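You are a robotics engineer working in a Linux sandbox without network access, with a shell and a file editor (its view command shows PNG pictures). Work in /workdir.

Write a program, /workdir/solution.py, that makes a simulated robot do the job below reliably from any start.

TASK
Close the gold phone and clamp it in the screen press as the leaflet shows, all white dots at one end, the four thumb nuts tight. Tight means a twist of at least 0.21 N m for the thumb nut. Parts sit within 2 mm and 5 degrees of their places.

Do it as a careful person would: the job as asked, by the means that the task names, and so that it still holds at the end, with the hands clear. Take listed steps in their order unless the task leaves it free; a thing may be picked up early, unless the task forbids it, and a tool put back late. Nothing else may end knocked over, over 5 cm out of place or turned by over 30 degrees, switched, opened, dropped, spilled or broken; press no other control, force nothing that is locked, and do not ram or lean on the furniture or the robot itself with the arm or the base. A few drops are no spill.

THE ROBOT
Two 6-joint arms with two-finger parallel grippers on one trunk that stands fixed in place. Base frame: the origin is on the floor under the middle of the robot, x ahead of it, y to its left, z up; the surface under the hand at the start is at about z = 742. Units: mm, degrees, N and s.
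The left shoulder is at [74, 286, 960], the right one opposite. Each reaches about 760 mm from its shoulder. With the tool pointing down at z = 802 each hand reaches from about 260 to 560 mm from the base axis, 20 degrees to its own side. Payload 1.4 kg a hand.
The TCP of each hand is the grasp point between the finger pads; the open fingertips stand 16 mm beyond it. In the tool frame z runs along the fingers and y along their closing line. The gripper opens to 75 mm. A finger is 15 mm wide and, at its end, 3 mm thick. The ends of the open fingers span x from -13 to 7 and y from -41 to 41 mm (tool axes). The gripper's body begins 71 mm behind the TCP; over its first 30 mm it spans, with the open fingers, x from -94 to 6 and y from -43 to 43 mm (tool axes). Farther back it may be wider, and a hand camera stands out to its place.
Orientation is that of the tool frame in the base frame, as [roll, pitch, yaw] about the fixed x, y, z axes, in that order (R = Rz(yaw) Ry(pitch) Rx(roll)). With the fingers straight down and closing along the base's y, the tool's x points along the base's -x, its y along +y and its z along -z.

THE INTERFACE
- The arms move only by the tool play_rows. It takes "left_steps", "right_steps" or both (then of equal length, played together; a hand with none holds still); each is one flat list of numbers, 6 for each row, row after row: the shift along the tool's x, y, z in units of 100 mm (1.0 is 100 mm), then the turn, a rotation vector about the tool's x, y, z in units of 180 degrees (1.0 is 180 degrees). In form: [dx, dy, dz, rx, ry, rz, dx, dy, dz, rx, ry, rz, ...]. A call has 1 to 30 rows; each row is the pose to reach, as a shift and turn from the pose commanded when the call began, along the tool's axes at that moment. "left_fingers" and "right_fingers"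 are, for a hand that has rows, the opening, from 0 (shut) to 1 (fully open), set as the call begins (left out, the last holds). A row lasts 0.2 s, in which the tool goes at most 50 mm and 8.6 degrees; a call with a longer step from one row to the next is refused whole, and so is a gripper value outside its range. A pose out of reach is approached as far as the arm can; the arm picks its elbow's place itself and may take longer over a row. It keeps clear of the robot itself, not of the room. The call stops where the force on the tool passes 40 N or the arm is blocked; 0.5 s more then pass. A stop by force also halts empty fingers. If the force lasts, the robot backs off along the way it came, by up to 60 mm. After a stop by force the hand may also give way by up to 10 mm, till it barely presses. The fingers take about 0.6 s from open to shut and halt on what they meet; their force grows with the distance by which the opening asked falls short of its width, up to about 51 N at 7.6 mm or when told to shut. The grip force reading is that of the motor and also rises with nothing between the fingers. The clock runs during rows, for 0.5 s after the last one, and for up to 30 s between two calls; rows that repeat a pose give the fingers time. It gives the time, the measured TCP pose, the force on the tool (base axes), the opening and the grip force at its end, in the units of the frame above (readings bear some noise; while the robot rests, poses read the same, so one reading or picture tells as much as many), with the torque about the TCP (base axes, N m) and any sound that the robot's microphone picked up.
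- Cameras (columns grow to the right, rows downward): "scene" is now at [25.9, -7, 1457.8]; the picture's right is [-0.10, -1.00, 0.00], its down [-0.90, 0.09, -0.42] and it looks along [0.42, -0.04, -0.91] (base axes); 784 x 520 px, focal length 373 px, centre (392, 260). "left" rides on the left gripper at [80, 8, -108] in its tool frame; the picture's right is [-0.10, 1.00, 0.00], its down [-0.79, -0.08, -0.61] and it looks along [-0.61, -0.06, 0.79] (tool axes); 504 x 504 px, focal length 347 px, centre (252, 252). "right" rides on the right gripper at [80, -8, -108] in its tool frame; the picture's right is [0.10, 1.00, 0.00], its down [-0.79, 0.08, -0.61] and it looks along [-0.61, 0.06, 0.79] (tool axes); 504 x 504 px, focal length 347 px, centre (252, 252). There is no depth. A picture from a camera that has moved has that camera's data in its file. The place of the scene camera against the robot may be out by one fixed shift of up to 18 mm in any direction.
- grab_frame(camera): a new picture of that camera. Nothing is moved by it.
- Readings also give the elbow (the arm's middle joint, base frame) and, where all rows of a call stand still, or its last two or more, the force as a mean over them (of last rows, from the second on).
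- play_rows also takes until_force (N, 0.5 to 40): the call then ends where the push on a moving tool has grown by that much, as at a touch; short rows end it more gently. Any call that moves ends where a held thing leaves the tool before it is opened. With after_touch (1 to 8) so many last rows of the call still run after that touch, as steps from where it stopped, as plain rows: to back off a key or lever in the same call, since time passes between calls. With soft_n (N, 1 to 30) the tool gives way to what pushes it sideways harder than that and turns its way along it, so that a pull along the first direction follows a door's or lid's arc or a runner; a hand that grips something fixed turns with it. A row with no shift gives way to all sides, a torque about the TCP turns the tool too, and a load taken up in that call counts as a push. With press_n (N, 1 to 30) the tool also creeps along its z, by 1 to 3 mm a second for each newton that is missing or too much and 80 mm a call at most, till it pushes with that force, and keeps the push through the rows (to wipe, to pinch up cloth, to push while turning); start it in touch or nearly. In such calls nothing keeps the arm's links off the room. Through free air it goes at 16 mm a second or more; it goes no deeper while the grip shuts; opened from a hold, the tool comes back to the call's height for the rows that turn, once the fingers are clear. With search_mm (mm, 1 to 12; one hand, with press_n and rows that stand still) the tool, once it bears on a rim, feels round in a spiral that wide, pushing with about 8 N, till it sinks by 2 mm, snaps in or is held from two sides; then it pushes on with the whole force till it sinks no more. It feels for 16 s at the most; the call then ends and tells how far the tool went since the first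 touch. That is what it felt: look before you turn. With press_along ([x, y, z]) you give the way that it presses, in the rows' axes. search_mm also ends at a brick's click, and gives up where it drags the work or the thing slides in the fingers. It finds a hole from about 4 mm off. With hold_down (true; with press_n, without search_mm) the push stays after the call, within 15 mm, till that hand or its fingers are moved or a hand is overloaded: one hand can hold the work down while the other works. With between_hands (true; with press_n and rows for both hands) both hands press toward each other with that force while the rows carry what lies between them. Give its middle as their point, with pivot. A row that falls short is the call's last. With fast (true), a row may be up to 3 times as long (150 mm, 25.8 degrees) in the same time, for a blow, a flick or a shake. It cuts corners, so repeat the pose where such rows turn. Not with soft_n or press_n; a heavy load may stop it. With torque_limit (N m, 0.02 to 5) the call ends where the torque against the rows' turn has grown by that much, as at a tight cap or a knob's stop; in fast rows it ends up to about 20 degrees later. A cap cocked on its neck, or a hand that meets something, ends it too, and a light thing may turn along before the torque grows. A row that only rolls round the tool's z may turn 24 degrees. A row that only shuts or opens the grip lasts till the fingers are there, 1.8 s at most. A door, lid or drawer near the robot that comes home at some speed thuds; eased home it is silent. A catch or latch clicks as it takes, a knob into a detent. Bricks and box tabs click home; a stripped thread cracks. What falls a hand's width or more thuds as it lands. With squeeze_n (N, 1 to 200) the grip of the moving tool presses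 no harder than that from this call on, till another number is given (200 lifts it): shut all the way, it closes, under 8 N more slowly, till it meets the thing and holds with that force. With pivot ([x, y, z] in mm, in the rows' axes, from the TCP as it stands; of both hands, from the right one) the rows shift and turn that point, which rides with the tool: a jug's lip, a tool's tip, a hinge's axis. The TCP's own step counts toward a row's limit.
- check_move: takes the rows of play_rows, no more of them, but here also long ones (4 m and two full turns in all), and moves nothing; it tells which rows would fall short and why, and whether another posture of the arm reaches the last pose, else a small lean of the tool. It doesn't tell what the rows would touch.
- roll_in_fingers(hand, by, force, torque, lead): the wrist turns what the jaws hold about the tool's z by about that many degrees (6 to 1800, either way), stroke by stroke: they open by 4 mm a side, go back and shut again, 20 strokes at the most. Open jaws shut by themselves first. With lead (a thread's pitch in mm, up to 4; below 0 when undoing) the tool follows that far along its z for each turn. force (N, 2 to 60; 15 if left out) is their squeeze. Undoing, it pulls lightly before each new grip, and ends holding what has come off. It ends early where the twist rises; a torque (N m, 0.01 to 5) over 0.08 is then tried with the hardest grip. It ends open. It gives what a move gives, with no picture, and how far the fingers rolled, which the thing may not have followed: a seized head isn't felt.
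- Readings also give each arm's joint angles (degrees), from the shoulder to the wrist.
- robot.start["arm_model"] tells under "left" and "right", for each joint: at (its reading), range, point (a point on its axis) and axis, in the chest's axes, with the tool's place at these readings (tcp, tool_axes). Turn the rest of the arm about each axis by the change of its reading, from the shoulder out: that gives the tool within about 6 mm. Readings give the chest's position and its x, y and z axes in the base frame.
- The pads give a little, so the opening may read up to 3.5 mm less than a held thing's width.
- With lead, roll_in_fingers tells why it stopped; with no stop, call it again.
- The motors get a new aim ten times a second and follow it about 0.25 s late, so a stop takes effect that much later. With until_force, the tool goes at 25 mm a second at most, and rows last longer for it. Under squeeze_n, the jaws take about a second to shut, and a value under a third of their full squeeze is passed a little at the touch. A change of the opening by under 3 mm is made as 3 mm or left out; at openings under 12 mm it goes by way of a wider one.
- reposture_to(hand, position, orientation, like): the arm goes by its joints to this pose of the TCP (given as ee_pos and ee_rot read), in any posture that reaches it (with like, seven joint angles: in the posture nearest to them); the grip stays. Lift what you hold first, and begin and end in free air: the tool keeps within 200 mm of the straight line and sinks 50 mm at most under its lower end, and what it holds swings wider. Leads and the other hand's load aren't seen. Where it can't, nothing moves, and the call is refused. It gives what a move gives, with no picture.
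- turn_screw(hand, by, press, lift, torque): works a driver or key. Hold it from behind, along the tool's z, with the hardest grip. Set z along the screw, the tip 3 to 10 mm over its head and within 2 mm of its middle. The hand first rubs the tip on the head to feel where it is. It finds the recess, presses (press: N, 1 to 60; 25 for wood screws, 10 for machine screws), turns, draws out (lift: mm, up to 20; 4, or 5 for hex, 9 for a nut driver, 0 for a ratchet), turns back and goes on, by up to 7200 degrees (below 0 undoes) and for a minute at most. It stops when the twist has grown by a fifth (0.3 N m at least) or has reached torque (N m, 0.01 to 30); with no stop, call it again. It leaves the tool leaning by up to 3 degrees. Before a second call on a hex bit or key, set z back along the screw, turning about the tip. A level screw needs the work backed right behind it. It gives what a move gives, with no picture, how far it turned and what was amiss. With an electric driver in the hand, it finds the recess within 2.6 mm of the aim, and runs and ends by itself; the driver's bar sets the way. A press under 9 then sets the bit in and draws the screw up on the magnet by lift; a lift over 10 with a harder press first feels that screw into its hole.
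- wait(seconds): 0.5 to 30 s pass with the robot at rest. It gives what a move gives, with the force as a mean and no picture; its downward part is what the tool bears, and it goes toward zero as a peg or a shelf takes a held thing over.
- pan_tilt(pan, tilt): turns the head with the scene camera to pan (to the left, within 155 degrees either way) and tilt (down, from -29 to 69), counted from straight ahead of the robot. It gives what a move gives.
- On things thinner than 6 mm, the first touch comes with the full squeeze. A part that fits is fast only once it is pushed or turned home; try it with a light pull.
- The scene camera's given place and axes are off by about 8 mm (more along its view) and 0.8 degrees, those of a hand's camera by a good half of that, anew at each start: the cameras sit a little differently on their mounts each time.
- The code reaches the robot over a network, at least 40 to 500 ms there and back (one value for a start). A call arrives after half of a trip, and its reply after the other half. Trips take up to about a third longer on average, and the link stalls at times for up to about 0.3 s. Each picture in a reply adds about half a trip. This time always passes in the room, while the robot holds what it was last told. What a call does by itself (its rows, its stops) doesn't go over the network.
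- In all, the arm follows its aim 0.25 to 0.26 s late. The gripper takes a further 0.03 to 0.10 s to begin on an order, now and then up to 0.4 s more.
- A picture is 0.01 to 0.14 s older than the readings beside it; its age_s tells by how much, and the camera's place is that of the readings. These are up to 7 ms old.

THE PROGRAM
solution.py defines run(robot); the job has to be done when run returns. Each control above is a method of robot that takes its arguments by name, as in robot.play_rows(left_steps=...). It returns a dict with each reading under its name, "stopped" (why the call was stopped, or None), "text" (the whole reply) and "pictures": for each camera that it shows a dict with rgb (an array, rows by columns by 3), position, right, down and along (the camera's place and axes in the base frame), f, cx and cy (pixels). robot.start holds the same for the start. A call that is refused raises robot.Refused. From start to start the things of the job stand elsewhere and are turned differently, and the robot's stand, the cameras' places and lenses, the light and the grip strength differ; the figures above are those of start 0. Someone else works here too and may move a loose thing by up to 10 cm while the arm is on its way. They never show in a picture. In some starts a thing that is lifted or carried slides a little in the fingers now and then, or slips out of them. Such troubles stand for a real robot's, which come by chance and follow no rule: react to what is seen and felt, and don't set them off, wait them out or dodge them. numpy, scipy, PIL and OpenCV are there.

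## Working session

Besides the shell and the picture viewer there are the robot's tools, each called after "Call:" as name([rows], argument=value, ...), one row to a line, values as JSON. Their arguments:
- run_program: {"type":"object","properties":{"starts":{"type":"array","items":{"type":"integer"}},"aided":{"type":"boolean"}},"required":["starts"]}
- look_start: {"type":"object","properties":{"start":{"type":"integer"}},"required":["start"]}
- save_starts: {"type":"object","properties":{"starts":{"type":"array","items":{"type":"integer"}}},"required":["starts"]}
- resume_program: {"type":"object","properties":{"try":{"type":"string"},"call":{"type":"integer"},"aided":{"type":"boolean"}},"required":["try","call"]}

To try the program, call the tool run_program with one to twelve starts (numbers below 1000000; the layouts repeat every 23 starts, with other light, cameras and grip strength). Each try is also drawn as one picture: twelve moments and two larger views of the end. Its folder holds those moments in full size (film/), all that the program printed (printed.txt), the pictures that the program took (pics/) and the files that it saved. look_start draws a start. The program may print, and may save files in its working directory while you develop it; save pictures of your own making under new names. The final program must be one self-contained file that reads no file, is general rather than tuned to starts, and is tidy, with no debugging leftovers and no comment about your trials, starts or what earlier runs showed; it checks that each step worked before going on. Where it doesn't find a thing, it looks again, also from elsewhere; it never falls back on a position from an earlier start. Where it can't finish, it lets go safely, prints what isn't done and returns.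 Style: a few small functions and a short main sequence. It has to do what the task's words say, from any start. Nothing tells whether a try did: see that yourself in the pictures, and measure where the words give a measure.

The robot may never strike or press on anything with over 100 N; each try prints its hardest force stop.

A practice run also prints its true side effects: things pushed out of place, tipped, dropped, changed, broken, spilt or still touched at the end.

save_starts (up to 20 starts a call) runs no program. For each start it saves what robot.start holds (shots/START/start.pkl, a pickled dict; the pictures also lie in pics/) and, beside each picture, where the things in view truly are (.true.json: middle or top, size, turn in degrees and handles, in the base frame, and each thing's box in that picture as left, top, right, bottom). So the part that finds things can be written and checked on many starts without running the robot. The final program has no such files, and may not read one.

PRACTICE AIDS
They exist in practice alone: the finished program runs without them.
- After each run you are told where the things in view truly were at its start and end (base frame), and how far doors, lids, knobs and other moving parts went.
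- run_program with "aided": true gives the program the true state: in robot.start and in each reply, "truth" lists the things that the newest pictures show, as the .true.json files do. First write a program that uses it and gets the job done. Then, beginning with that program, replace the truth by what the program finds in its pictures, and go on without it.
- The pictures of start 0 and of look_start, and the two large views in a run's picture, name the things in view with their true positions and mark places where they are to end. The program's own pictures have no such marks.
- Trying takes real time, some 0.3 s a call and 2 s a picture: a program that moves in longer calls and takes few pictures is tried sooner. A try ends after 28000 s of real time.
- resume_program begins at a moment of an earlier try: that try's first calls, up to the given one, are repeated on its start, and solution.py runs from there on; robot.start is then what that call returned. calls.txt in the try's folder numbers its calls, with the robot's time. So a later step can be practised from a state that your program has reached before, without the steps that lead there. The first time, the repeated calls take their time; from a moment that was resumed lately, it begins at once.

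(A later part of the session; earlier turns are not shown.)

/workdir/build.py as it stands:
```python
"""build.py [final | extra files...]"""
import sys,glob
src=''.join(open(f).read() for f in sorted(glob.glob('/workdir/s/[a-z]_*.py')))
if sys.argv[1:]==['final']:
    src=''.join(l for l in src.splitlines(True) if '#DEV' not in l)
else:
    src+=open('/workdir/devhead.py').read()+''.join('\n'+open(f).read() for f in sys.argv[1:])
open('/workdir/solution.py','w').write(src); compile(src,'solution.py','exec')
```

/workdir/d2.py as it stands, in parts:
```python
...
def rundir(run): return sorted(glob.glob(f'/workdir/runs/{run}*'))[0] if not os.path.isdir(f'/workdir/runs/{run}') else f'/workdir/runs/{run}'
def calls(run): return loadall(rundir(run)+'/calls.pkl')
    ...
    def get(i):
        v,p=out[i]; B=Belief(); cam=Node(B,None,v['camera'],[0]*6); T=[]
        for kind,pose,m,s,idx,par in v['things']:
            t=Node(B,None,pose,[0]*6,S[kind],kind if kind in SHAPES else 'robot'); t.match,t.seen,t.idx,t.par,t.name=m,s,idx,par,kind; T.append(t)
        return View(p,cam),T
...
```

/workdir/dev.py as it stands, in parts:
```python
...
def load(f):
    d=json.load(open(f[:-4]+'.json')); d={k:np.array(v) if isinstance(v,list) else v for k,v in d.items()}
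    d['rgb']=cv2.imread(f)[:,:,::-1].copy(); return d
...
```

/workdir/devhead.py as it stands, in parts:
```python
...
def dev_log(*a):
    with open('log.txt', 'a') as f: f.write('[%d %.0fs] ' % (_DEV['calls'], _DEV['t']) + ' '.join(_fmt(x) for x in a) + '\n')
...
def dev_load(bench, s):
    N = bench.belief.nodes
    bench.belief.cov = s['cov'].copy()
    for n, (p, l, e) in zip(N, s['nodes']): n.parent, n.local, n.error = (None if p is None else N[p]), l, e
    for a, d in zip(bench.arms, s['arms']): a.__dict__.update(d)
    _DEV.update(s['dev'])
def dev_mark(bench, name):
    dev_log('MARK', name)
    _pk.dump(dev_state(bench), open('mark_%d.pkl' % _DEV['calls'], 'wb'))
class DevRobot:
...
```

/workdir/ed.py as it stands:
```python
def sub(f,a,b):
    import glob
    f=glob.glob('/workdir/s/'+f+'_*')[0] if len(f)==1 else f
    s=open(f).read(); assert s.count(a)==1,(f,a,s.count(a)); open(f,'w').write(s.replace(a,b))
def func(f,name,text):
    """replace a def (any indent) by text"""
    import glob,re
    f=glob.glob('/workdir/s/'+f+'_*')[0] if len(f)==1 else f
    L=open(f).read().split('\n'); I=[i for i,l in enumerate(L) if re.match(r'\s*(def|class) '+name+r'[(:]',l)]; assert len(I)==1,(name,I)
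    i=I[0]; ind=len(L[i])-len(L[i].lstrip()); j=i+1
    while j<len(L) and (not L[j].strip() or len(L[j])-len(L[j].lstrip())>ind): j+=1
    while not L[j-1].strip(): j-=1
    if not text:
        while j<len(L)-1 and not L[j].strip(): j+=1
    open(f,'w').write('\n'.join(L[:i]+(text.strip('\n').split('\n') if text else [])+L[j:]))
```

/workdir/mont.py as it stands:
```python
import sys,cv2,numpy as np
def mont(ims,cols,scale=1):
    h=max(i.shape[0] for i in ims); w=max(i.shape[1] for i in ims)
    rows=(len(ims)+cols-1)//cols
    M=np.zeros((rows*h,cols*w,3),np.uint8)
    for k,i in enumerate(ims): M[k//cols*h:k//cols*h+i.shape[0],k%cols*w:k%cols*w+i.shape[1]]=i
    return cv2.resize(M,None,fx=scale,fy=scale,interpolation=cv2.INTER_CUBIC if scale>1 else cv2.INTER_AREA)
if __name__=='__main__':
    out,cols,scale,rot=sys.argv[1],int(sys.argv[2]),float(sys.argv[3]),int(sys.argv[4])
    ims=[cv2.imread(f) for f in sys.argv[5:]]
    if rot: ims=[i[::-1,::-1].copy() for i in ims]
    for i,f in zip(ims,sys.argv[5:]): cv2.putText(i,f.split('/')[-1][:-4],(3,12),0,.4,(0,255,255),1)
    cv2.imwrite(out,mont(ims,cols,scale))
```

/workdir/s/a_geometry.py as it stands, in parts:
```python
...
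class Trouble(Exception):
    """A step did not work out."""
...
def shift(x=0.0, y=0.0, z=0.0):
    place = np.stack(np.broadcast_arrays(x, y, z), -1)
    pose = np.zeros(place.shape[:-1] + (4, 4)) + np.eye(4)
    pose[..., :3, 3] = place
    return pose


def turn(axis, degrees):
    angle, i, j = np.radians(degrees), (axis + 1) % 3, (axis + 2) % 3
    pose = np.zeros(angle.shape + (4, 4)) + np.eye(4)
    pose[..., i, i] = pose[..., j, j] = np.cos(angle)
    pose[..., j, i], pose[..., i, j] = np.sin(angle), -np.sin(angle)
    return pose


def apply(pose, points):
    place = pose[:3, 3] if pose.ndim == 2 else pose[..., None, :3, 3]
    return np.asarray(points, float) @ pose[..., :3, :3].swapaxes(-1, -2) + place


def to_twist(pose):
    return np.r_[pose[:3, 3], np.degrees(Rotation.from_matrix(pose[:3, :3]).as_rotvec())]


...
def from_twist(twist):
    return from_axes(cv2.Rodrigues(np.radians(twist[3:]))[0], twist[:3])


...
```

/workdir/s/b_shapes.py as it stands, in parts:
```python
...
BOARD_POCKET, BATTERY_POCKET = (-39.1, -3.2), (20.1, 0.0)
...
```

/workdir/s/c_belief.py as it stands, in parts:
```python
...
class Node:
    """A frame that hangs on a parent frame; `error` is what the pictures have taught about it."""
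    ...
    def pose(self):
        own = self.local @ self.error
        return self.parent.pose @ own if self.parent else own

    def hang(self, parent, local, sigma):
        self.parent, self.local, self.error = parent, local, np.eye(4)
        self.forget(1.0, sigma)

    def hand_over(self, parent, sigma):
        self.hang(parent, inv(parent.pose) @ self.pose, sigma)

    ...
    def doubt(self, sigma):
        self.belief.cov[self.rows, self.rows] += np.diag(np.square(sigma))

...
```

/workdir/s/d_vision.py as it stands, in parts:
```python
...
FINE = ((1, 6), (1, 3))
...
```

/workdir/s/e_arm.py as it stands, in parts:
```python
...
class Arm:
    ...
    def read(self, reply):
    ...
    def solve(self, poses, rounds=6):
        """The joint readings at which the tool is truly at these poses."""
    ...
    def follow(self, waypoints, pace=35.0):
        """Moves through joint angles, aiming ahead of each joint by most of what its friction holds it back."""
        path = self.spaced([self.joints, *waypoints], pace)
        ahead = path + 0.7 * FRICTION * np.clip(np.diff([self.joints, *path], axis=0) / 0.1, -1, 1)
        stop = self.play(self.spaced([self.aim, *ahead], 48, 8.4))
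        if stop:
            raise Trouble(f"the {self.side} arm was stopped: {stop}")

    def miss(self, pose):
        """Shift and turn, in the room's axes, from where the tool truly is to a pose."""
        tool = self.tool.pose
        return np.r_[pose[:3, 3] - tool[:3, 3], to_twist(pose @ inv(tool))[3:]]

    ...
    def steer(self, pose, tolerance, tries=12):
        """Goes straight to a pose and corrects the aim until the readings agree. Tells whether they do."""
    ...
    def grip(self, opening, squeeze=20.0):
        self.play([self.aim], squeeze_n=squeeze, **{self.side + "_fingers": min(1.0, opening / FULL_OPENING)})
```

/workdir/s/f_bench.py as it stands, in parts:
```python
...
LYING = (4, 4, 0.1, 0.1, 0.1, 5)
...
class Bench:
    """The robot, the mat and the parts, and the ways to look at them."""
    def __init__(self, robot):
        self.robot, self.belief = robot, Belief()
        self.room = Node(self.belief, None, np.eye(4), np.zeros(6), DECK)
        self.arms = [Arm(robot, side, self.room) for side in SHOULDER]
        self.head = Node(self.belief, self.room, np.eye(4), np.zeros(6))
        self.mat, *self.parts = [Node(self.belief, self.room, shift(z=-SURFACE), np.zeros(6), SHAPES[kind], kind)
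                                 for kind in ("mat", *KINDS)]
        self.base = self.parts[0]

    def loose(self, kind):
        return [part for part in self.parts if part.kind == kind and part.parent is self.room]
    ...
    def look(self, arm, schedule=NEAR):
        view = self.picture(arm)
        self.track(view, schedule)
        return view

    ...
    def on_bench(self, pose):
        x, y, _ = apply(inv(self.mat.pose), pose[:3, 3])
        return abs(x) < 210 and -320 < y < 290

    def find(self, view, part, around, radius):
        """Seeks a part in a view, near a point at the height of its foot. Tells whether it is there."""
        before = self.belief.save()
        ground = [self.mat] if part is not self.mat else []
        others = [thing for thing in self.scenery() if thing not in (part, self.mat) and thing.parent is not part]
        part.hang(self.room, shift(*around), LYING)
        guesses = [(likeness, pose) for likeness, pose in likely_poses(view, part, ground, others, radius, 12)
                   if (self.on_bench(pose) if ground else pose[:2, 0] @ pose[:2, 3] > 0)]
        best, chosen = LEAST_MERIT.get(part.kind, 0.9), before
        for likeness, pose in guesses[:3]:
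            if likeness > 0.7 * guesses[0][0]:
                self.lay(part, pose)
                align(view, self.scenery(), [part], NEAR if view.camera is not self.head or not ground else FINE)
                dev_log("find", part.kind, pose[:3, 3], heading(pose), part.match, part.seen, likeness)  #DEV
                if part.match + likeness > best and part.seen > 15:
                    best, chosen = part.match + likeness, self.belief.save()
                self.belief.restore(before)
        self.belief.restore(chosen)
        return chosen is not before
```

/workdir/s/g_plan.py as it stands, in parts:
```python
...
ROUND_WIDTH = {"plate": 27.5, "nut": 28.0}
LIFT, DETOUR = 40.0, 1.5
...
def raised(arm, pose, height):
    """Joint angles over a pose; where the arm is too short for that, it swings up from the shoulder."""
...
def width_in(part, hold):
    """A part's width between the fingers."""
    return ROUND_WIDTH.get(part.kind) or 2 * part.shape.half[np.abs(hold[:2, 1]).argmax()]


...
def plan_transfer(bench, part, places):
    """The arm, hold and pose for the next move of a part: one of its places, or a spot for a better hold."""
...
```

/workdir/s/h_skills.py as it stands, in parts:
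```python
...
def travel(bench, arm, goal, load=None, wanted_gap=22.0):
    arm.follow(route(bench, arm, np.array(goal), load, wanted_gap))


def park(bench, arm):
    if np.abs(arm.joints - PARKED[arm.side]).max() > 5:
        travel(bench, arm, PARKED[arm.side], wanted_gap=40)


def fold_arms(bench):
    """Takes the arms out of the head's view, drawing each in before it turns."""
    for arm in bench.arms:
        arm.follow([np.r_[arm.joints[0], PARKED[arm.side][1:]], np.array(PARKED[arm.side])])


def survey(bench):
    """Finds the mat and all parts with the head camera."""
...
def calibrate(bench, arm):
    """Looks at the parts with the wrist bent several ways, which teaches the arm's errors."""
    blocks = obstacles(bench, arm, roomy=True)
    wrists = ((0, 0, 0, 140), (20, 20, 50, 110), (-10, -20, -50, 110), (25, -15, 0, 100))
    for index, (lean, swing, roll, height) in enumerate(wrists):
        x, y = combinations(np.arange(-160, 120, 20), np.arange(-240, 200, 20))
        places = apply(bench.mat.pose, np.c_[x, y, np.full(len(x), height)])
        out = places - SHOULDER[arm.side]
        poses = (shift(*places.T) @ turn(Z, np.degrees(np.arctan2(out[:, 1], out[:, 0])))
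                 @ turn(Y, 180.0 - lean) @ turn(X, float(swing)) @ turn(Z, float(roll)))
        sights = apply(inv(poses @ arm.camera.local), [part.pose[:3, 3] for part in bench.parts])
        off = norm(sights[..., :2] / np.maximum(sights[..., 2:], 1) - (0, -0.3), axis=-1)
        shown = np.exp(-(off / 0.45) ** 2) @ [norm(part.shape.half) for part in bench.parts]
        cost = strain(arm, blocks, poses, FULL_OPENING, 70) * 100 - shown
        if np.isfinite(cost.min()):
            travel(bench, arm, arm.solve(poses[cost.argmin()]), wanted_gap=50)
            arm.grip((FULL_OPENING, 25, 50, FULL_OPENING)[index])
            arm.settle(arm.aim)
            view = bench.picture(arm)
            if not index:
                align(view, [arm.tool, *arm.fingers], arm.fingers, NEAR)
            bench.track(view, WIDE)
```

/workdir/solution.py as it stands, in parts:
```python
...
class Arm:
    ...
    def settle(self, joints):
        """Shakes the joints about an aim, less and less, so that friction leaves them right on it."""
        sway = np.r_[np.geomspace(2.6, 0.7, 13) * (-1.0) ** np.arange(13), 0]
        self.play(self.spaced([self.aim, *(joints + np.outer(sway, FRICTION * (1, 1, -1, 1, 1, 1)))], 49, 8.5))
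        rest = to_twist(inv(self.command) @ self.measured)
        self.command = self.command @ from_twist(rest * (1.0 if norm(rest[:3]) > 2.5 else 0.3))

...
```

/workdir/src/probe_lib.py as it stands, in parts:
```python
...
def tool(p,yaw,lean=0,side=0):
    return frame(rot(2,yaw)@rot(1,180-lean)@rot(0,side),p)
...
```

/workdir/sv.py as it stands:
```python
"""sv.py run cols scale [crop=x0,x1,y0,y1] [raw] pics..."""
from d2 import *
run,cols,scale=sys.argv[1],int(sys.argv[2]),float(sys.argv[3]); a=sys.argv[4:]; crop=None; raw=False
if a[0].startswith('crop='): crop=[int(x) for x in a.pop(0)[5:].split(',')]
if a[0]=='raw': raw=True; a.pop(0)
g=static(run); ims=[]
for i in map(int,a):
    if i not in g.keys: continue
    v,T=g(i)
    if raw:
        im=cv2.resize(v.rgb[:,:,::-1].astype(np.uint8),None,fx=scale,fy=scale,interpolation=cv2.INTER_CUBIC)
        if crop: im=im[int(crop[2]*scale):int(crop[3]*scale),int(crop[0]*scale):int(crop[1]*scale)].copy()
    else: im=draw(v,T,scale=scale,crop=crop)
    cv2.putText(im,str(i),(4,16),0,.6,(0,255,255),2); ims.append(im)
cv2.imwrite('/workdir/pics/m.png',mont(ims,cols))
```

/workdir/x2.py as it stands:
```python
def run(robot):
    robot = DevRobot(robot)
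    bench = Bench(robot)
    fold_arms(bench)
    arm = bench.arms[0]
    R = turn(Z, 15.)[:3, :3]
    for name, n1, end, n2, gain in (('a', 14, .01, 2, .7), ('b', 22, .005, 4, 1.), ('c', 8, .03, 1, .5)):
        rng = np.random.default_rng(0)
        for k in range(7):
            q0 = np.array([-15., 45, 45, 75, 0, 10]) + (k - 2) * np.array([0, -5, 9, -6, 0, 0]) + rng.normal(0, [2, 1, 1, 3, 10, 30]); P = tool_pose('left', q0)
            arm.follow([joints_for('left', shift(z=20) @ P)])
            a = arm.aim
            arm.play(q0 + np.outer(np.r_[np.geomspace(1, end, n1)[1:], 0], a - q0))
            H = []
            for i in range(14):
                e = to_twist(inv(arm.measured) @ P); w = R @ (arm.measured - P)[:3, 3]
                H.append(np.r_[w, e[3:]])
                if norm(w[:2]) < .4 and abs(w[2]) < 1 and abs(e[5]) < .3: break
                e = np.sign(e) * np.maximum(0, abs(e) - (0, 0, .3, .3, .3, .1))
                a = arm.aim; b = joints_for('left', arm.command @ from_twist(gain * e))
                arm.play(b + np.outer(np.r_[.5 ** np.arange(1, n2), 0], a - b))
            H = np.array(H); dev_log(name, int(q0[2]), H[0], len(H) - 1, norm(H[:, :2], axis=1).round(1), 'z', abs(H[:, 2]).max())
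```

```bash
cd /workdir && python3 - <<'E'
from ed import *
sub('h','            arm.settle(arm.aim)\n','')
open('s/i_parts.py','w').write('''

# ---------------------------------------------------------------- moving parts

SQUEEZE = {"plate": 35.0, "nut": 20.0}
HELD = (0.7, 0.7, 0.2, 0.5, 0.5, 1.5)
SLIDING = (0.4, 0.4, 0.25, 0.7, 0.7, 0.7)


def hold_of(arm, part):
    return inv(part.pose) @ arm.tool.pose


def sight(bench, arm, part):
    """Finds a part anew from above. It must not have moved much."""
    expected = part.pose
    part.doubt((4, 4, 0, 0, 0, 4))
    view = bench.look(arm)
    if part.parent is bench.room and not bench.find(view, part, expected[:3, 3], 130):
        raise Trouble(f"the {part.kind} is not where it was")
    change = to_twist(inv(expected) @ part.pose)
    if norm(change[:3]) > 15 or (abs(change[5]) > 15 and part.kind != "nut"):
        raise Trouble(f"the {part.kind} has been moved")


def pick(bench, arm, part, hold):
    width = width_in(part, hold)
    arm.grip(width + 14)
    travel(bench, arm, raised(arm, part.pose @ hold, LIFT))
    sight(bench, arm, part)
    arm.steer(shift(z=11) @ part.pose @ hold, 2.5)
    bench.look(arm, FINE)
    arm.steer(part.pose @ hold, 1.0)
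    dev_log("  pick miss", arm.miss(part.pose @ hold))  #DEV
    arm.grip(0, SQUEEZE.get(part.kind, 17.0))
    dev_log("  grip", part.kind, width, arm.opening)  #DEV
    if not -6 < arm.opening - width < 2:
        raise Trouble(f"the {part.kind} was not gripped")
    off = to_twist(inv(arm.tool.pose) @ part.pose @ hold)
    part.hang(arm.tool, from_twist(off * (1, 0, 1, 1, 1, part.kind in ROUND_WIDTH)) @ inv(hold), HELD)
    bench.look(arm, FINE)
    dev_log("  held", to_twist(inv(hold) @ hold_of(arm, part)))  #DEV
    arm.follow([raised(arm, arm.tool.pose, LIFT)], pace=8)


def put(bench, arm, part, place, entry):
    width = arm.opening
    travel(bench, arm, raised(arm, place.pose @ hold_of(arm, part), LIFT + 15), part)
    for height, tolerance in ((entry + 12, 2.0), (entry + 2, 0.8), (entry - 0.5, 0.5)):
        part.doubt(SLIDING)
        bench.look(arm)
        dev_log("  hold", to_twist(hold_of(arm, part))[:3], "off", to_twist(inv(place.pose) @ part.pose))  #DEV
        arm.steer(place.pose @ shift(z=height) @ hold_of(arm, part), tolerance)
    arm.steer(place.pose @ shift(z=-0.5) @ hold_of(arm, part), 0.8, 6)
    bench.look(arm, FINE)
    dev_log("  landed", to_twist(inv(place.pose) @ part.pose))  #DEV
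    part.hand_over(place.parent, HELD)
    arm.grip(width + 6)
    arm.follow([arm.solve(shift(z=10) @ arm.tool.pose)], pace=2)
    arm.follow([raised(arm, arm.tool.pose, LIFT - 10)], pace=8)
    bench.look(arm)
    dev_log("  left", to_twist(inv(place.pose) @ part.pose))  #DEV


def bring(bench, part, parent, places, entry):
    for _ in range(4):
        arm, hold, stop = plan_transfer(bench, part, parent.pose @ places)
        there = any(np.allclose(stop, parent.pose @ place) for place in places)
        bench.place.hang(bench.room, stop, np.zeros(6))
        if there:
            bench.place.hand_over(parent, np.zeros(6))
        park(bench, bench.arms[arm is bench.arms[0]])
        try:
            pick(bench, arm, part, hold)
        except Trouble as trouble:
            dev_log("TROUBLE", trouble)  #DEV
            continue
        put(bench, arm, part, bench.place, entry * there)
        dev_mark(bench, part.kind)  #DEV
        if there:
            return
    raise Trouble(f"the {part.kind} is not in its place")
''')
sub('f','        self.base = self.parts[0]\n','        self.base = self.parts[0]\n        self.place = Node(self.belief, self.room, np.eye(4), np.zeros(6))\n')
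sub('f','''        part.hang(self.room, shift(*around), LYING)
''','''        facing = part.pose[:2, 0]
        part.hang(self.room, shift(*around), LYING)
''')
sub('f','''                   if (self.on_bench(pose) if ground else pose[:2, 0] @ pose[:2, 3] > 0)]
''','''                   if (self.on_bench(pose) if ground else pose[:2, 0] @ pose[:2, 3] > 0)
                   and (part.kind not in ("pad", "plate") or pose[:2, 0] @ facing > -0.01)]
''')
open('x3.py','w').write('''
def run(robot):
    robot = DevRobot(robot)
    bench = Bench(robot)
    if not dev_resume(bench):
        fold_arms(bench)
        survey(bench)
        for arm in bench.arms[::-1]:
            calibrate(bench, arm)
            park(bench, arm)
        dev_mark(bench, 'calibrated')
    base, P = bench.base, bench.parts
    both = turn(Z, np.array([0., 180]))
    steps = [(P[2], base, shift(z=15) @ both, 8), (P[5], base, shift(z=20)[None], 3), (P[11], P[5], shift(*BOARD_POCKET, 1.2)[None], .7), (P[6], P[5], shift(*BATTERY_POCKET, 1.2)[None], .7),
             (P[4], P[5], shift(z=7)[None], 0), (P[3], base, shift(z=30) @ both, 0), (P[1], base, shift(z=35) @ both, 20)]
    for part, parent, places, entry in steps:
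        if part.parent is not parent:
            bring(bench, part, parent, places, entry)
''')
open('devhead.py','a').write('''
def dev_resume(bench):
    if not bench.robot.start.get('time_s'): return False
    dev_load(bench, _pk.load(open(open('/workdir/resume.txt').read().strip(), 'rb')))
    return True
''')
E
python3 build.py x3.py
```

```text
(no output)
```

Call:
run_program(starts=[0], aided=true)

```text
start 0: the program ran to its end; ended at 735 s after 451 calls; force stops 0; side effects: none; picture: runs/015_start0/film.png
truly, at the start (base frame, mm): screen press base middle [466.0, 72.0, 770.0], turned -66.0 degrees; pressing pad middle [201.0, 60.0, 744.0], turned -45.0 degrees; open gold phone middle [592.0, -31.0, 745.0], turned 53.0 degrees; small logic board middle [487.0, -309.0, 744.0], turned -64.0 degrees; narrow silver battery middle [465.0, -212.0, 744.0], turned 163.0 degrees; small phone screen middle [647.0, -95.0, 751.0], turned 45.0 degrees; pressing pad middle [373.0, -59.0, 744.0], turned 108.0 degrees; press plate middle [332.0, 198.0, 756.0], turned 45.0 degrees; thumb nut middle [493.0, -138.0, 749.0], turned 6.0 degrees; thumb nut middle [538.0, -168.0, 749.0], turned 140.0 degrees; thumb nut middle [532.0, -271.0, 749.0], turned -129.0 degrees; thumb nut middle [307.0, 21.0, 749.0], turned 98.0 degrees; tablet main board middle [152.0, 258.0, 751.0], turned -45.0 degrees; tablet battery middle [255.0, 304.0, 745.0], turned -45.0 degrees; tablet battery middle [198.0, 361.0, 745.0], turned -45.0 degrees; press leaflet middle [591.0, 265.0, 873.0], turned -48.0 degrees
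truly, at the end (base frame, mm): screen press base middle [466.0, 72.0, 770.0], turned -66.0 degrees; press plate middle [466.0, 72.0, 792.0], turned 114.0 degrees; thumb nut middle [493.0, -138.0, 749.0], turned 6.0 degrees; thumb nut middle [538.0, -168.0, 749.0], turned 140.0 degrees; thumb nut middle [532.0, -271.0, 749.0], turned -129.0 degrees; thumb nut middle [307.0, 21.0, 749.0], turned 98.0 degrees; press leaflet middle [591.0, 265.0, 873.0], turned -48.0 degrees; tablet battery middle [255.0, 304.0, 745.0], turned -45.0 degrees; tablet main board middle [152.0, 258.0, 751.0], turned -45.0 degrees; tablet battery middle [198.0, 361.0, 745.0], turned -45.0 degrees
```

```bash
cd /workdir && grep -v "steer\|find\|route\| pic " runs/015_start0/log.txt | cut -c1-200
```

```text
[31 83s] MARK calibrated
[31 83s] plan pad left direct off -2 az 180 lean 8 0.01 0.03 0.05 [-50.  59.  52.  61.   3.  16.] [-31.  55.  56.  62.   5.  30.]
[37 97s]   pick miss [-0.33 -0.34 -1.25 -0.07 -0.03 -0.21]
[38 99s]   grip pad 57.70 57.10
[39 99s]   held [ 0.23  0.05  0.22 -0.06  0.1   0.21]
[42 105s]   hold [-2.2   0.05 16.64] off [-1.76 -3.01 53.15 -0.38  0.43  0.15]
[44 108s]   hold [-2.19  0.02 16.65] off [ 0.21 -1.49 20.34 -0.35  0.33  0.13]
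[52 118s]   hold [-2.16  0.02 16.63] off [-0.02 -0.53  8.46 -0.19  0.16  0.03]
[71 142s]   landed [-0.08  0.17  0.93 -0.04 -0.02 -0.05]
[75 147s]   left [-0.09  0.31  0.98 -0.07 -0.13 -0.04]
[75 147s] MARK pad
[75 147s] plan phone right via off -21 az 180 lean 24 0.51 0.03 2.35 [ 25.  69.  33.  52. -11. -23.] [ 44.  28. 113.  11.  -1.   2.]
[89 176s]   pick miss [ 0.07 -0.55 -1.1  -0.49  0.6  -0.09]
[90 178s]   grip phone 57.50 57.10
[91 178s]   held [ 0.28 -0.2  -1.26 -0.24 -0.66 -0.47]
[94 185s]   hold [-22.4   -0.23  18.43] off [-0.76 -2.26 53.11  0.1   0.11  0.07]
[99 193s]   hold [-22.57  -0.24  18.41] off [-1.33  0.07 10.06  0.24  0.39 -0.07]
[108 204s]   hold [-22.63  -0.34  18.44] off [ 0.92 -0.17  1.73 -0.26 -0.24 -0.07]
[127 227s]   landed [ 0.53 -0.07  0.31 -0.27 -0.54  0.01]
[131 233s]   left [ 0.64 -0.01  0.26 -0.33 -0.33  0.24]
[131 233s] MARK phone
[131 233s] plan phone left direct off -2 az 180 lean 8 0.01 0.03 0.06 [-48.  49.  71.  60.  -9. -98.] [-30.  54.  57.  62.   5.  30.]
[139 251s]   pick miss [ 0.21 -0.35  0.09 -0.07  0.05 -0.06]
[140 253s]   grip phone 57.50 57.40
[141 253s]   held [ 0.05 -0.01  0.44 -0.12 -0.16  0.06]
[144 261s]   hold [-1.18  0.4  17.06] off [-3.29 -4.69 51.16 -0.51  1.69  0.17]
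[146 265s]   hold [-1.5   0.06 18.84] off [ 0.75 -0.05 13.08  0.22 -0.8   0.13]
[149 268s]   hold [-1.68  0.01 19.7 ] off [ 0.15  0.23  2.75 -0.05  0.2   0.06]
[156 277s]   landed [ 0.31  0.36  1.2  -0.04  0.11  0.07]
[160 282s]   left [ 0.31  0.46  1.16 -0.02 -0.18  0.16]
[160 282s] MARK phone
[160 282s] plan board right via off -12 az 180 lean 48 1.49 0.03 4.13 [13. 40. 98. 25. 45. 72.] [ 34.  26. 141. -38.  -8.  -4.]
[169 303s]   pick miss [ 0.05 -0.88 -0.42 -0.05  0.15 -0.19]
[170 305s]   grip board 35.60 35.20
[171 305s]   held [-0.42  0.02  0.02 -0.56 -0.13  0.26]
[174 313s]   hold [-11.84  -0.09  16.13] off [-0.1  -1.53 52.95  0.62  0.62 -0.39]
[179 320s]   hold [-12.05  -0.06  16.07] off [-0.14  0.75 10.72  0.21  0.12 -0.06]
[184 326s]   hold [-12.18  -0.22  16.07] off [-0.4   0.4   1.01 -0.17 -0.18  0.12]
[188 331s]   landed [ 0.    0.09  0.15 -0.24 -0.16  0.16]
[192 336s]   left [ 0.22  0.13  0.13 -0.16  0.27  0.27]
[192 336s] MARK board
[192 336s] plan board left direct off -0 az 180 lean 0 0.01 0.03 0.04 [-48.  58.  54.  67.  -0. -99.] [-30.  53.  58.  68.   0.  31.]
[211 369s]   pick miss [-0.11  0.2   0.65  0.51  0.33  0.06]
[212 371s]   grip board 35.60 35.20
[213 371s]   held [-0.55  0.03  0.97 -0.07 -0.15  0.11]
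[216 378s]   hold [ 0.6   0.11 15.1 ] off [-0.57 -0.55 51.07 -0.11  0.28  0.2 ]
[218 382s]   hold [ 0.55  0.13 15.22] off [-0.73 -0.61 13.29  0.04  0.07  0.15]
[232 399s]   hold [ 0.58  0.12 15.31] off [-0.22 -0.21  0.14 -0.15  0.07  0.17]
[233 399s]   landed [-0.16 -0.26 -0.13 -0.15  0.    0.19]
[237 405s]   left [-0.42 -0.55 -0.11 -0.12 -0.25  0.02]
[237 405s] MARK board
[237 405s] plan battery right direct off 21 az -0 lean 16 0.01 0.05 1.39 [14. 36. 96. 31.  8. 33.] [ 39.  72.  20.  80. -16. -72.]
[244 423s]   pick miss [ 0.27 -0.41 -0.51 -0.01  0.15  0.07]
[245 425s]   grip battery 33.80 33.10
[246 425s]   held [ 0.14 -0.14 -0.67 -0.06 -0.44 -0.18]
[249 433s]   hold [21.26  0.08 17.84] off [-0.53 14.23 51.21  5.42  0.89 -0.32]
[252 438s]   hold [21.3   0.05 17.83] off [ 0.41  1.62 13.65  0.01 -0.1  -0.1 ]
[266 456s]   hold [21.37 -0.01 17.78] off [ 0.96 -3.08  1.97 -0.73 -0.12  0.06]
[285 480s]   landed [-0.41  1.12  1.4   0.67  0.05  0.05]
[289 486s]   left [ 0.26  1.31  1.34  1.4  -0.07  0.57]
[289 486s] MARK battery
[289 486s] plan screen right via off -23 az 180 lean 32 0.73 0.03 2.77 [ 16.  68.  35.  44. -15. -23.] [ 43.  25. 122.  -3.  -1.   1.]
[297 502s]   pick miss [-0.13 -0.23  0.25 -0.05 -0.08 -0.08]
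[298 504s]   grip screen 58.00 57.10
[299 504s]   held [ 0.89  0.99  0.43 -0.17  0.26  0.38]
[302 510s]   hold [-24.15   0.93  15.43] off [-2.17 -1.13 54.38 -0.05  0.38 -0.07]
[305 515s]   hold [-24.24   0.87  15.42] off [-1.49 -0.37  9.76 -0.15  0.44 -0.02]
[308 519s]   hold [-24.21   0.78  15.54] off [-0.34 -0.21  3.01 -0.15 -0.18 -0.14]
[325 540s]   landed [ 0.01 -0.14  1.15 -0.25  0.05 -0.1 ]
[329 546s]   left [ 0.76 -0.06  1.14 -0.26 -0.22 -0.49]
[329 546s] MARK screen
[329 546s] plan screen left direct off -2 az 180 lean 8 0.01 0.03 0.05 [-48.  49.  71.  59.  -8. -97.] [-30.  53.  57.  63.   4.  30.]
[337 564s]   pick miss [ 0.66  0.49 -0.85 -0.08 -0.28 -0.1 ]
[338 566s]   grip screen 58.00 57.10
[339 566s]   held [ 1.14  0.01 -0.63 -0.2  -0.05 -0.08]
[342 574s]   hold [-3.61 -0.02 16.21] off [ 0.07 -2.85 53.46 -0.07  0.86  0.37]
[345 579s]   hold [-3.54 -0.04 16.14] off [-0.55 -0.19  9.07  0.08  0.43  0.09]
[358 595s]   hold [-3.41 -0.05 16.07] off [-1.25 -0.42  0.05 -0.11 -0.32 -0.22]
[368 607s]   landed [-0.1   0.17 -0.49 -0.09 -0.26 -0.09]
[372 613s]   left [ 0.11  0.36 -0.46  0.13 -0.44  0.05]
[372 613s] MARK screen
[372 613s] plan pad right direct off 34 az 180 lean 16 0.40 0.03 1.94 [ 52.  37. 102.  35. -17. 101.] [ 31.  67.  34.  73. -16. 100.]
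[379 631s]   pick miss [-0.51  0.38 -0.68  0.21  0.12 -0.13]
[380 633s]   grip pad 57.70 57.40
[381 633s]   held [ 0.18 -0.12 -0.9  -0.14 -0.26  0.27]
[384 639s]   hold [34.37 -0.02 17.75] off [ 1.18 -7.03 49.75 -0.58 -0.34  0.34]
[386 642s]   hold [34.37 -0.01 17.81] off [-0.59 -0.93 12.99  0.03 -0.24  0.32]
[390 647s]   hold [34.36 -0.01 17.79] off [-0.79  0.2   1.28  0.04 -0.07  0.21]
[403 663s]   landed [-0.36  0.76  1.07  0.45  0.32 -0.06]
[407 668s]   left [0.05 0.46 1.23 0.6  0.07 0.61]
[407 668s] MARK pad
[407 668s] plan plate left direct off 0 az 90 lean 8 0.01 0.04 0.05 [-22.  24. 114.  33.   3.  18.] [-28.  52.  56.  67.  -7. -56.]
[419 692s]   pick miss [-0.65  0.39  1.2  -0.27 -0.3   0.03]
[420 694s]   grip plate 27.50 26.80
[421 694s]   held [-0.89 -0.06  1.19 -0.09  0.32  0.05]
[424 700s]   hold [-0.06  1.16 22.81] off [ 4.28  1.54 46.61  0.68 -0.89 -0.16]
[430 708s]   hold [-0.12  1.15 22.85] off [-0.24 -0.44 28.58 -0.   -0.3   0.  ]
[434 712s]   hold [-0.18  1.15 22.87] off [ 0.43  0.08 23.37 -0.02 -0.27 -0.01]
[447 729s]   landed [-0.64  0.08  1.19 -0.14  0.1  -0.02]
[451 734s]   left [-0.53  0.03  1.27 -0.68  0.41  0.02]
[451 734s] MARK plate
```

View /workdir/runs/015_start0/film.png

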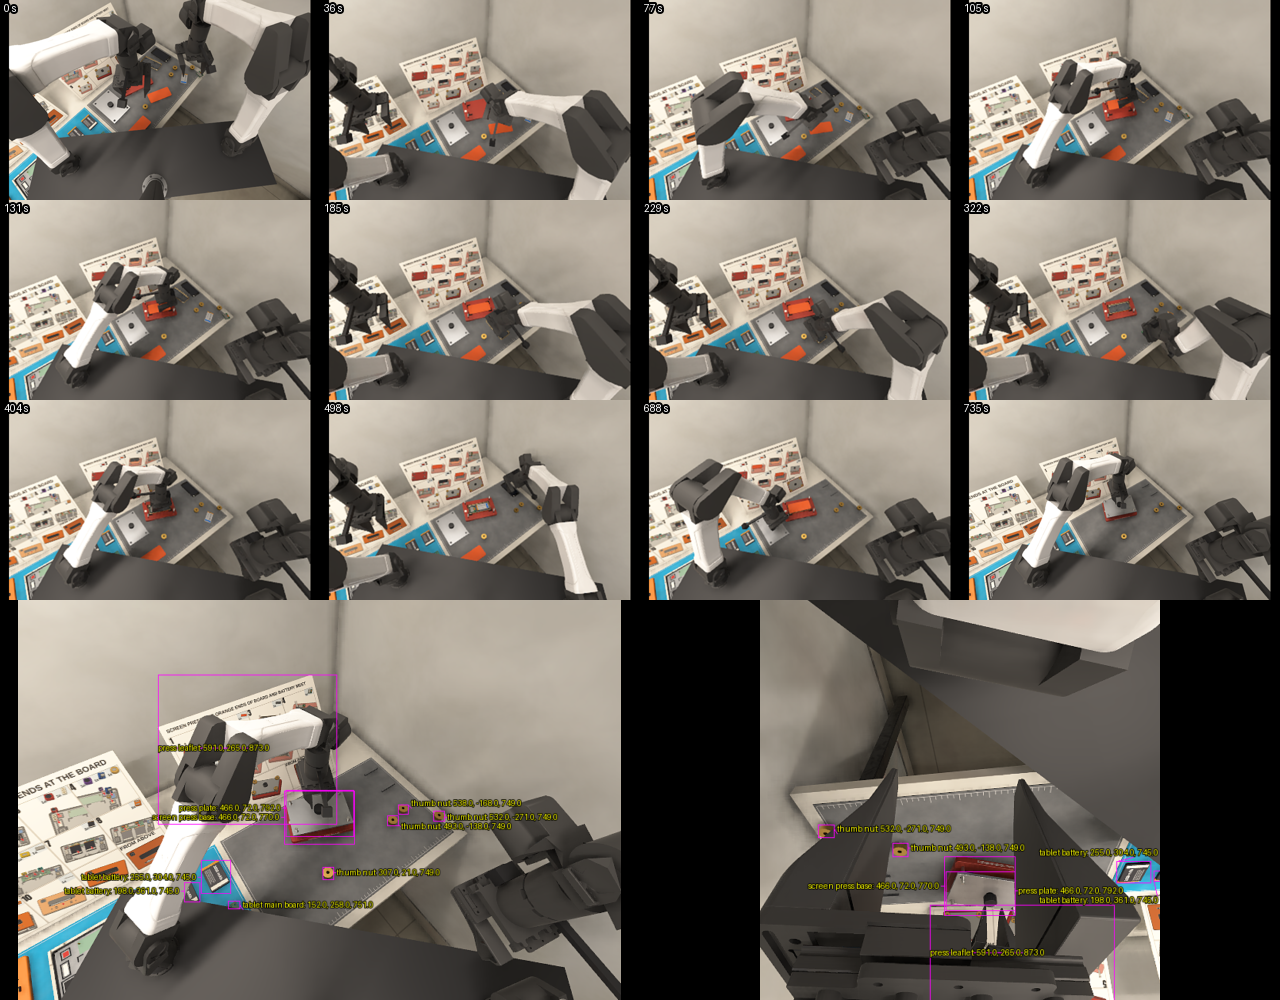

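```bash
cd /workdir && cat > tr.py <<'E'
"""tr.py run : truth of parts in the base's frame whenever it changes at a MARK"""
from d2 import *
import re
run=sys.argv[1]; C=calls(run)
marks=[int(m) for m in re.findall(r'\[(\d+) \d+s\] MARK',open(rundir(run)+'/log.txt').read())]
last=None
for name,kw,r,n in C:
    if name=='grab_frame' and r.get('truth'):
        T=r['truth']; T=T['things'] if isinstance(T,dict) and 'things' in T else T
        for t in T:
            if t['name']=='screen press base': B=shift(*t['centre'][:2],t['foot_top_z'][0])@turn(Z,t['yaw']); bt=t
        if n in marks or len(sys.argv)>2:
            s=''
            for t in T:
                p=apply(inv(B),t['centre'])
                if abs(p[0])<90 and abs(p[1])<60 and t is not bt: s+=' | %s %.1f %.1f z%s yaw %.0f tilt %s'%(t['name'].split()[-1],p[0],p[1],np.array(t['foot_top_z'])-742,(t['yaw']-bt['yaw']+180)%360-180,t['tilt'])
            print(n,bt['centre'],bt['yaw'],s)
E
python3 tr.py 015; grep -n "TEXT" runs/015_start0/log.txt | head; grep -B1 "landed\|left \[" runs/015_start0/log.txt | grep pic | cut -c1-220
```

```text
75 [466.0, 72.0, 770.0] -66.0  | pad 0.4 0.9 z[16. 21.] yaw -180 tilt 0
131 [466.0, 72.0, 770.0] -66.0  | pad 0.4 0.9 z[16. 21.] yaw -180 tilt 0
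160 [466.0, 72.0, 770.0] -66.0  | phone 0.4 0.9 z[21. 28.] yaw 0 tilt 0 | pad 0.4 0.9 z[16. 21.] yaw 179 tilt 0
192 [466.0, 72.0, 770.0] -66.0  | phone 0.4 0.9 z[21. 28.] yaw 0 tilt 0 | pad 0.4 0.9 z[16. 21.] yaw 179 tilt 0
237 [466.0, 72.0, 770.0] -66.0  | phone 0.0 0.0 z[21. 28.] yaw 0 tilt 0 | board -39.7 -3.1 z[22. 26.] yaw 0 tilt 0 | pad 0.4 0.9 z[16. 21.] yaw 179 tilt 0
289 [466.0, 72.0, 770.0] -66.0  | phone -0.9 0.4 z[21. 28.] yaw 0 tilt 0 | board -39.7 -3.1 z[22. 26.] yaw -1 tilt 0 | battery 19.2 1.3 z[22. 28.] yaw 0 tilt 3 | pad -0.5 1.3 z[16. 21.] yaw -180 tilt 0
329 [466.0, 72.0, 770.0] -66.0  | phone -0.9 0.4 z[21. 28.] yaw 0 tilt 0 | board -39.7 -3.1 z[22. 26.] yaw -1 tilt 0 | battery 19.2 1.3 z[22. 28.] yaw 0 tilt 3 | pad -0.5 1.3 z[16. 21.] yaw -180 tilt 0
372 [466.0, 72.0, 770.0] -66.0  | phone -0.9 0.4 z[21. 28.] yaw 0 tilt 0 | board -39.7 -3.1 z[22. 26.] yaw -1 tilt 0 | battery 19.2 1.3 z[22. 29.] yaw 0 tilt 3 | screen -0.5 1.3 z[27. 32.] yaw 0 tilt 1 | pad -0.5 1.3 z[16. 21.] yaw -180 tilt 0
407 [466.0, 72.0, 770.0] -66.0  | pad 0.4 0.9 z[30. 37.] yaw 0 tilt 1 | phone -0.9 0.4 z[21. 28.] yaw 0 tilt 0 | board -39.3 -2.2 z[22. 26.] yaw 0 tilt 0 | battery 19.2 1.3 z[22. 29.] yaw 0 tilt 2 | screen 0.8 1.8 z[27. 32.] yaw 1 tilt 1 | pad -0.5 1.3 z[16. 21.] yaw -180 tilt 0
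451 [466.0, 72.0, 770.0] -66.0  | pad 1.7 1.4 z[30. 37.] yaw 0 tilt 1 | phone 0.0 0.0 z[21. 28.] yaw 0 tilt 0 | board -39.3 -2.2 z[22. 26.] yaw 0 tilt 0 | battery 20.1 0.9 z[22. 28.] yaw 0 tilt 3 | screen 2.1 2.3 z[27. 32.] yaw 1 tilt 1 | pad 0.4 0.9 z[16. 21.] yaw -180 tilt 0 | plate 0.0 0.0 z[34. 65.] yaw -180 tilt 1
[71 142s]   pic 16 robot:0.29/42 robot:0.83/40 base:0.88/172 pad:0.93/103 phone:0.99/6
[75 147s]   pic 17 mat:0.97/6 robot:0.55/47 robot:0.77/48 base:0.87/192 pad:0.95/120 phone:0.93/64
[127 227s]   pic 24 robot:0.81/34 robot:0.84/35 base:0.43/74 plate:0.66/58 pad:0.74/27 pad:0.69/8 phone:0.79/238 nut:0.73/61
[131 233s]   pic 25 robot:0.76/42 robot:0.87/43 base:0.74/173 plate:0.74/80 pad:0.85/80 pad:0.68/26 scree:0.77/7 phone:0.95/279 nut:0.83/89
[156 277s]   pic 32 robot:0.52/42 robot:0.93/41 base:0.85/156 pad:0.48/18 phone:0.87/315
[160 282s]   pic 33 mat:0.97/7 robot:0.82/48 robot:0.77/47 base:0.87/171 pad:0.46/18 phone:0.92/340
[188 331s]   pic 40 mat:0.74/8 robot:0.94/44 robot:0.77/45 base:0.72/122 plate:0.76/53 pad:0.35/38 scree:0.16/42 phone:0.05/27 nut:0.12/48 nut:0.45/80 board:0.67/71
[192 336s]   pic 41 mat:0.83/5 robot:0.87/49 robot:0.91/50 base:0.69/161 plate:0.75/90 pad:0.35/25 scree:0.38/53 phone:0.38/111 nut:0.78/58 nut:0.81/83 board:0.78/131
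[233 399s]   pic 48 robot:0.44/19 robot:0.71/29 base:0.92/186 plate:1.00/10 pad:0.45/17 phone:0.82/135 board:0.91/149
[237 405s]   pic 49 mat:0.97/5 robot:0.59/27 robot:0.81/50 base:0.94/201 plate:1.00/22 pad:0.44/17 phone:0.92/253 nut:0.57/25 board:0.94/162
[285 480s]   pic 56 robot:0.97/30 robot:0.90/28 base:0.59/178 plate:0.98/62 pad:0.07/13 pad:0.73/17 phone:0.77/148 batte:0.97/136 nut:0.78/18 board:0.91/119
[289 486s]   pic 57 mat:0.94/11 robot:0.92/49 robot:0.91/44 base:0.72/238 plate:0.96/120 pad:0.05/16 pad:1.00/51 phone:0.89/247 batte:0.98/158 nut:0.71/58 board:0.91/123
[325 540s]   pic 64 mat:0.46/7 robot:0.85/38 robot:0.95/33 base:0.56/80 plate:0.68/72 pad:0.16/29 pad:0.37/8 scree:0.60/78 phone:0.10/132 batte:0.07/80 nut:0.75/62 board:0.15/45
[329 546s]   pic 65 robot:0.88/45 robot:0.88/44 base:0.46/120 plate:0.71/97 pad:0.09/29 pad:0.74/20 scree:0.74/101 phone:0.36/142 batte:0.63/95 nut:0.82/87 board:0.46/73
[368 607s]   pic 72 robot:0.53/40 robot:0.95/39 base:0.85/158 pad:0.35/18 scree:0.81/93 phone:0.31/16
[372 613s]   pic 73 mat:0.97/7 robot:0.84/48 robot:0.75/47 base:0.88/169 pad:0.25/21 scree:0.96/101 phone:0.45/27
[403 663s]   pic 80 mat:1.00/6 robot:0.62/40 robot:0.71/31 base:0.97/121 pad:1.00/93
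[407 668s]   pic 81 mat:1.00/6 robot:0.53/49 robot:0.90/48 base:0.94/143 pad:0.95/113
[447 729s]   pic 88 robot:0.88/40 robot:0.85/38 base:0.43/89 plate:0.74/196
[451 734s]   pic 89 mat:0.73/7 robot:0.90/52 robot:0.87/51 base:0.39/88 plate:0.81/242
```

```bash
cd /workdir && python3 sv.py 015 3 1.2 17 33 49 57 73 89
```

```text
(no output)
```

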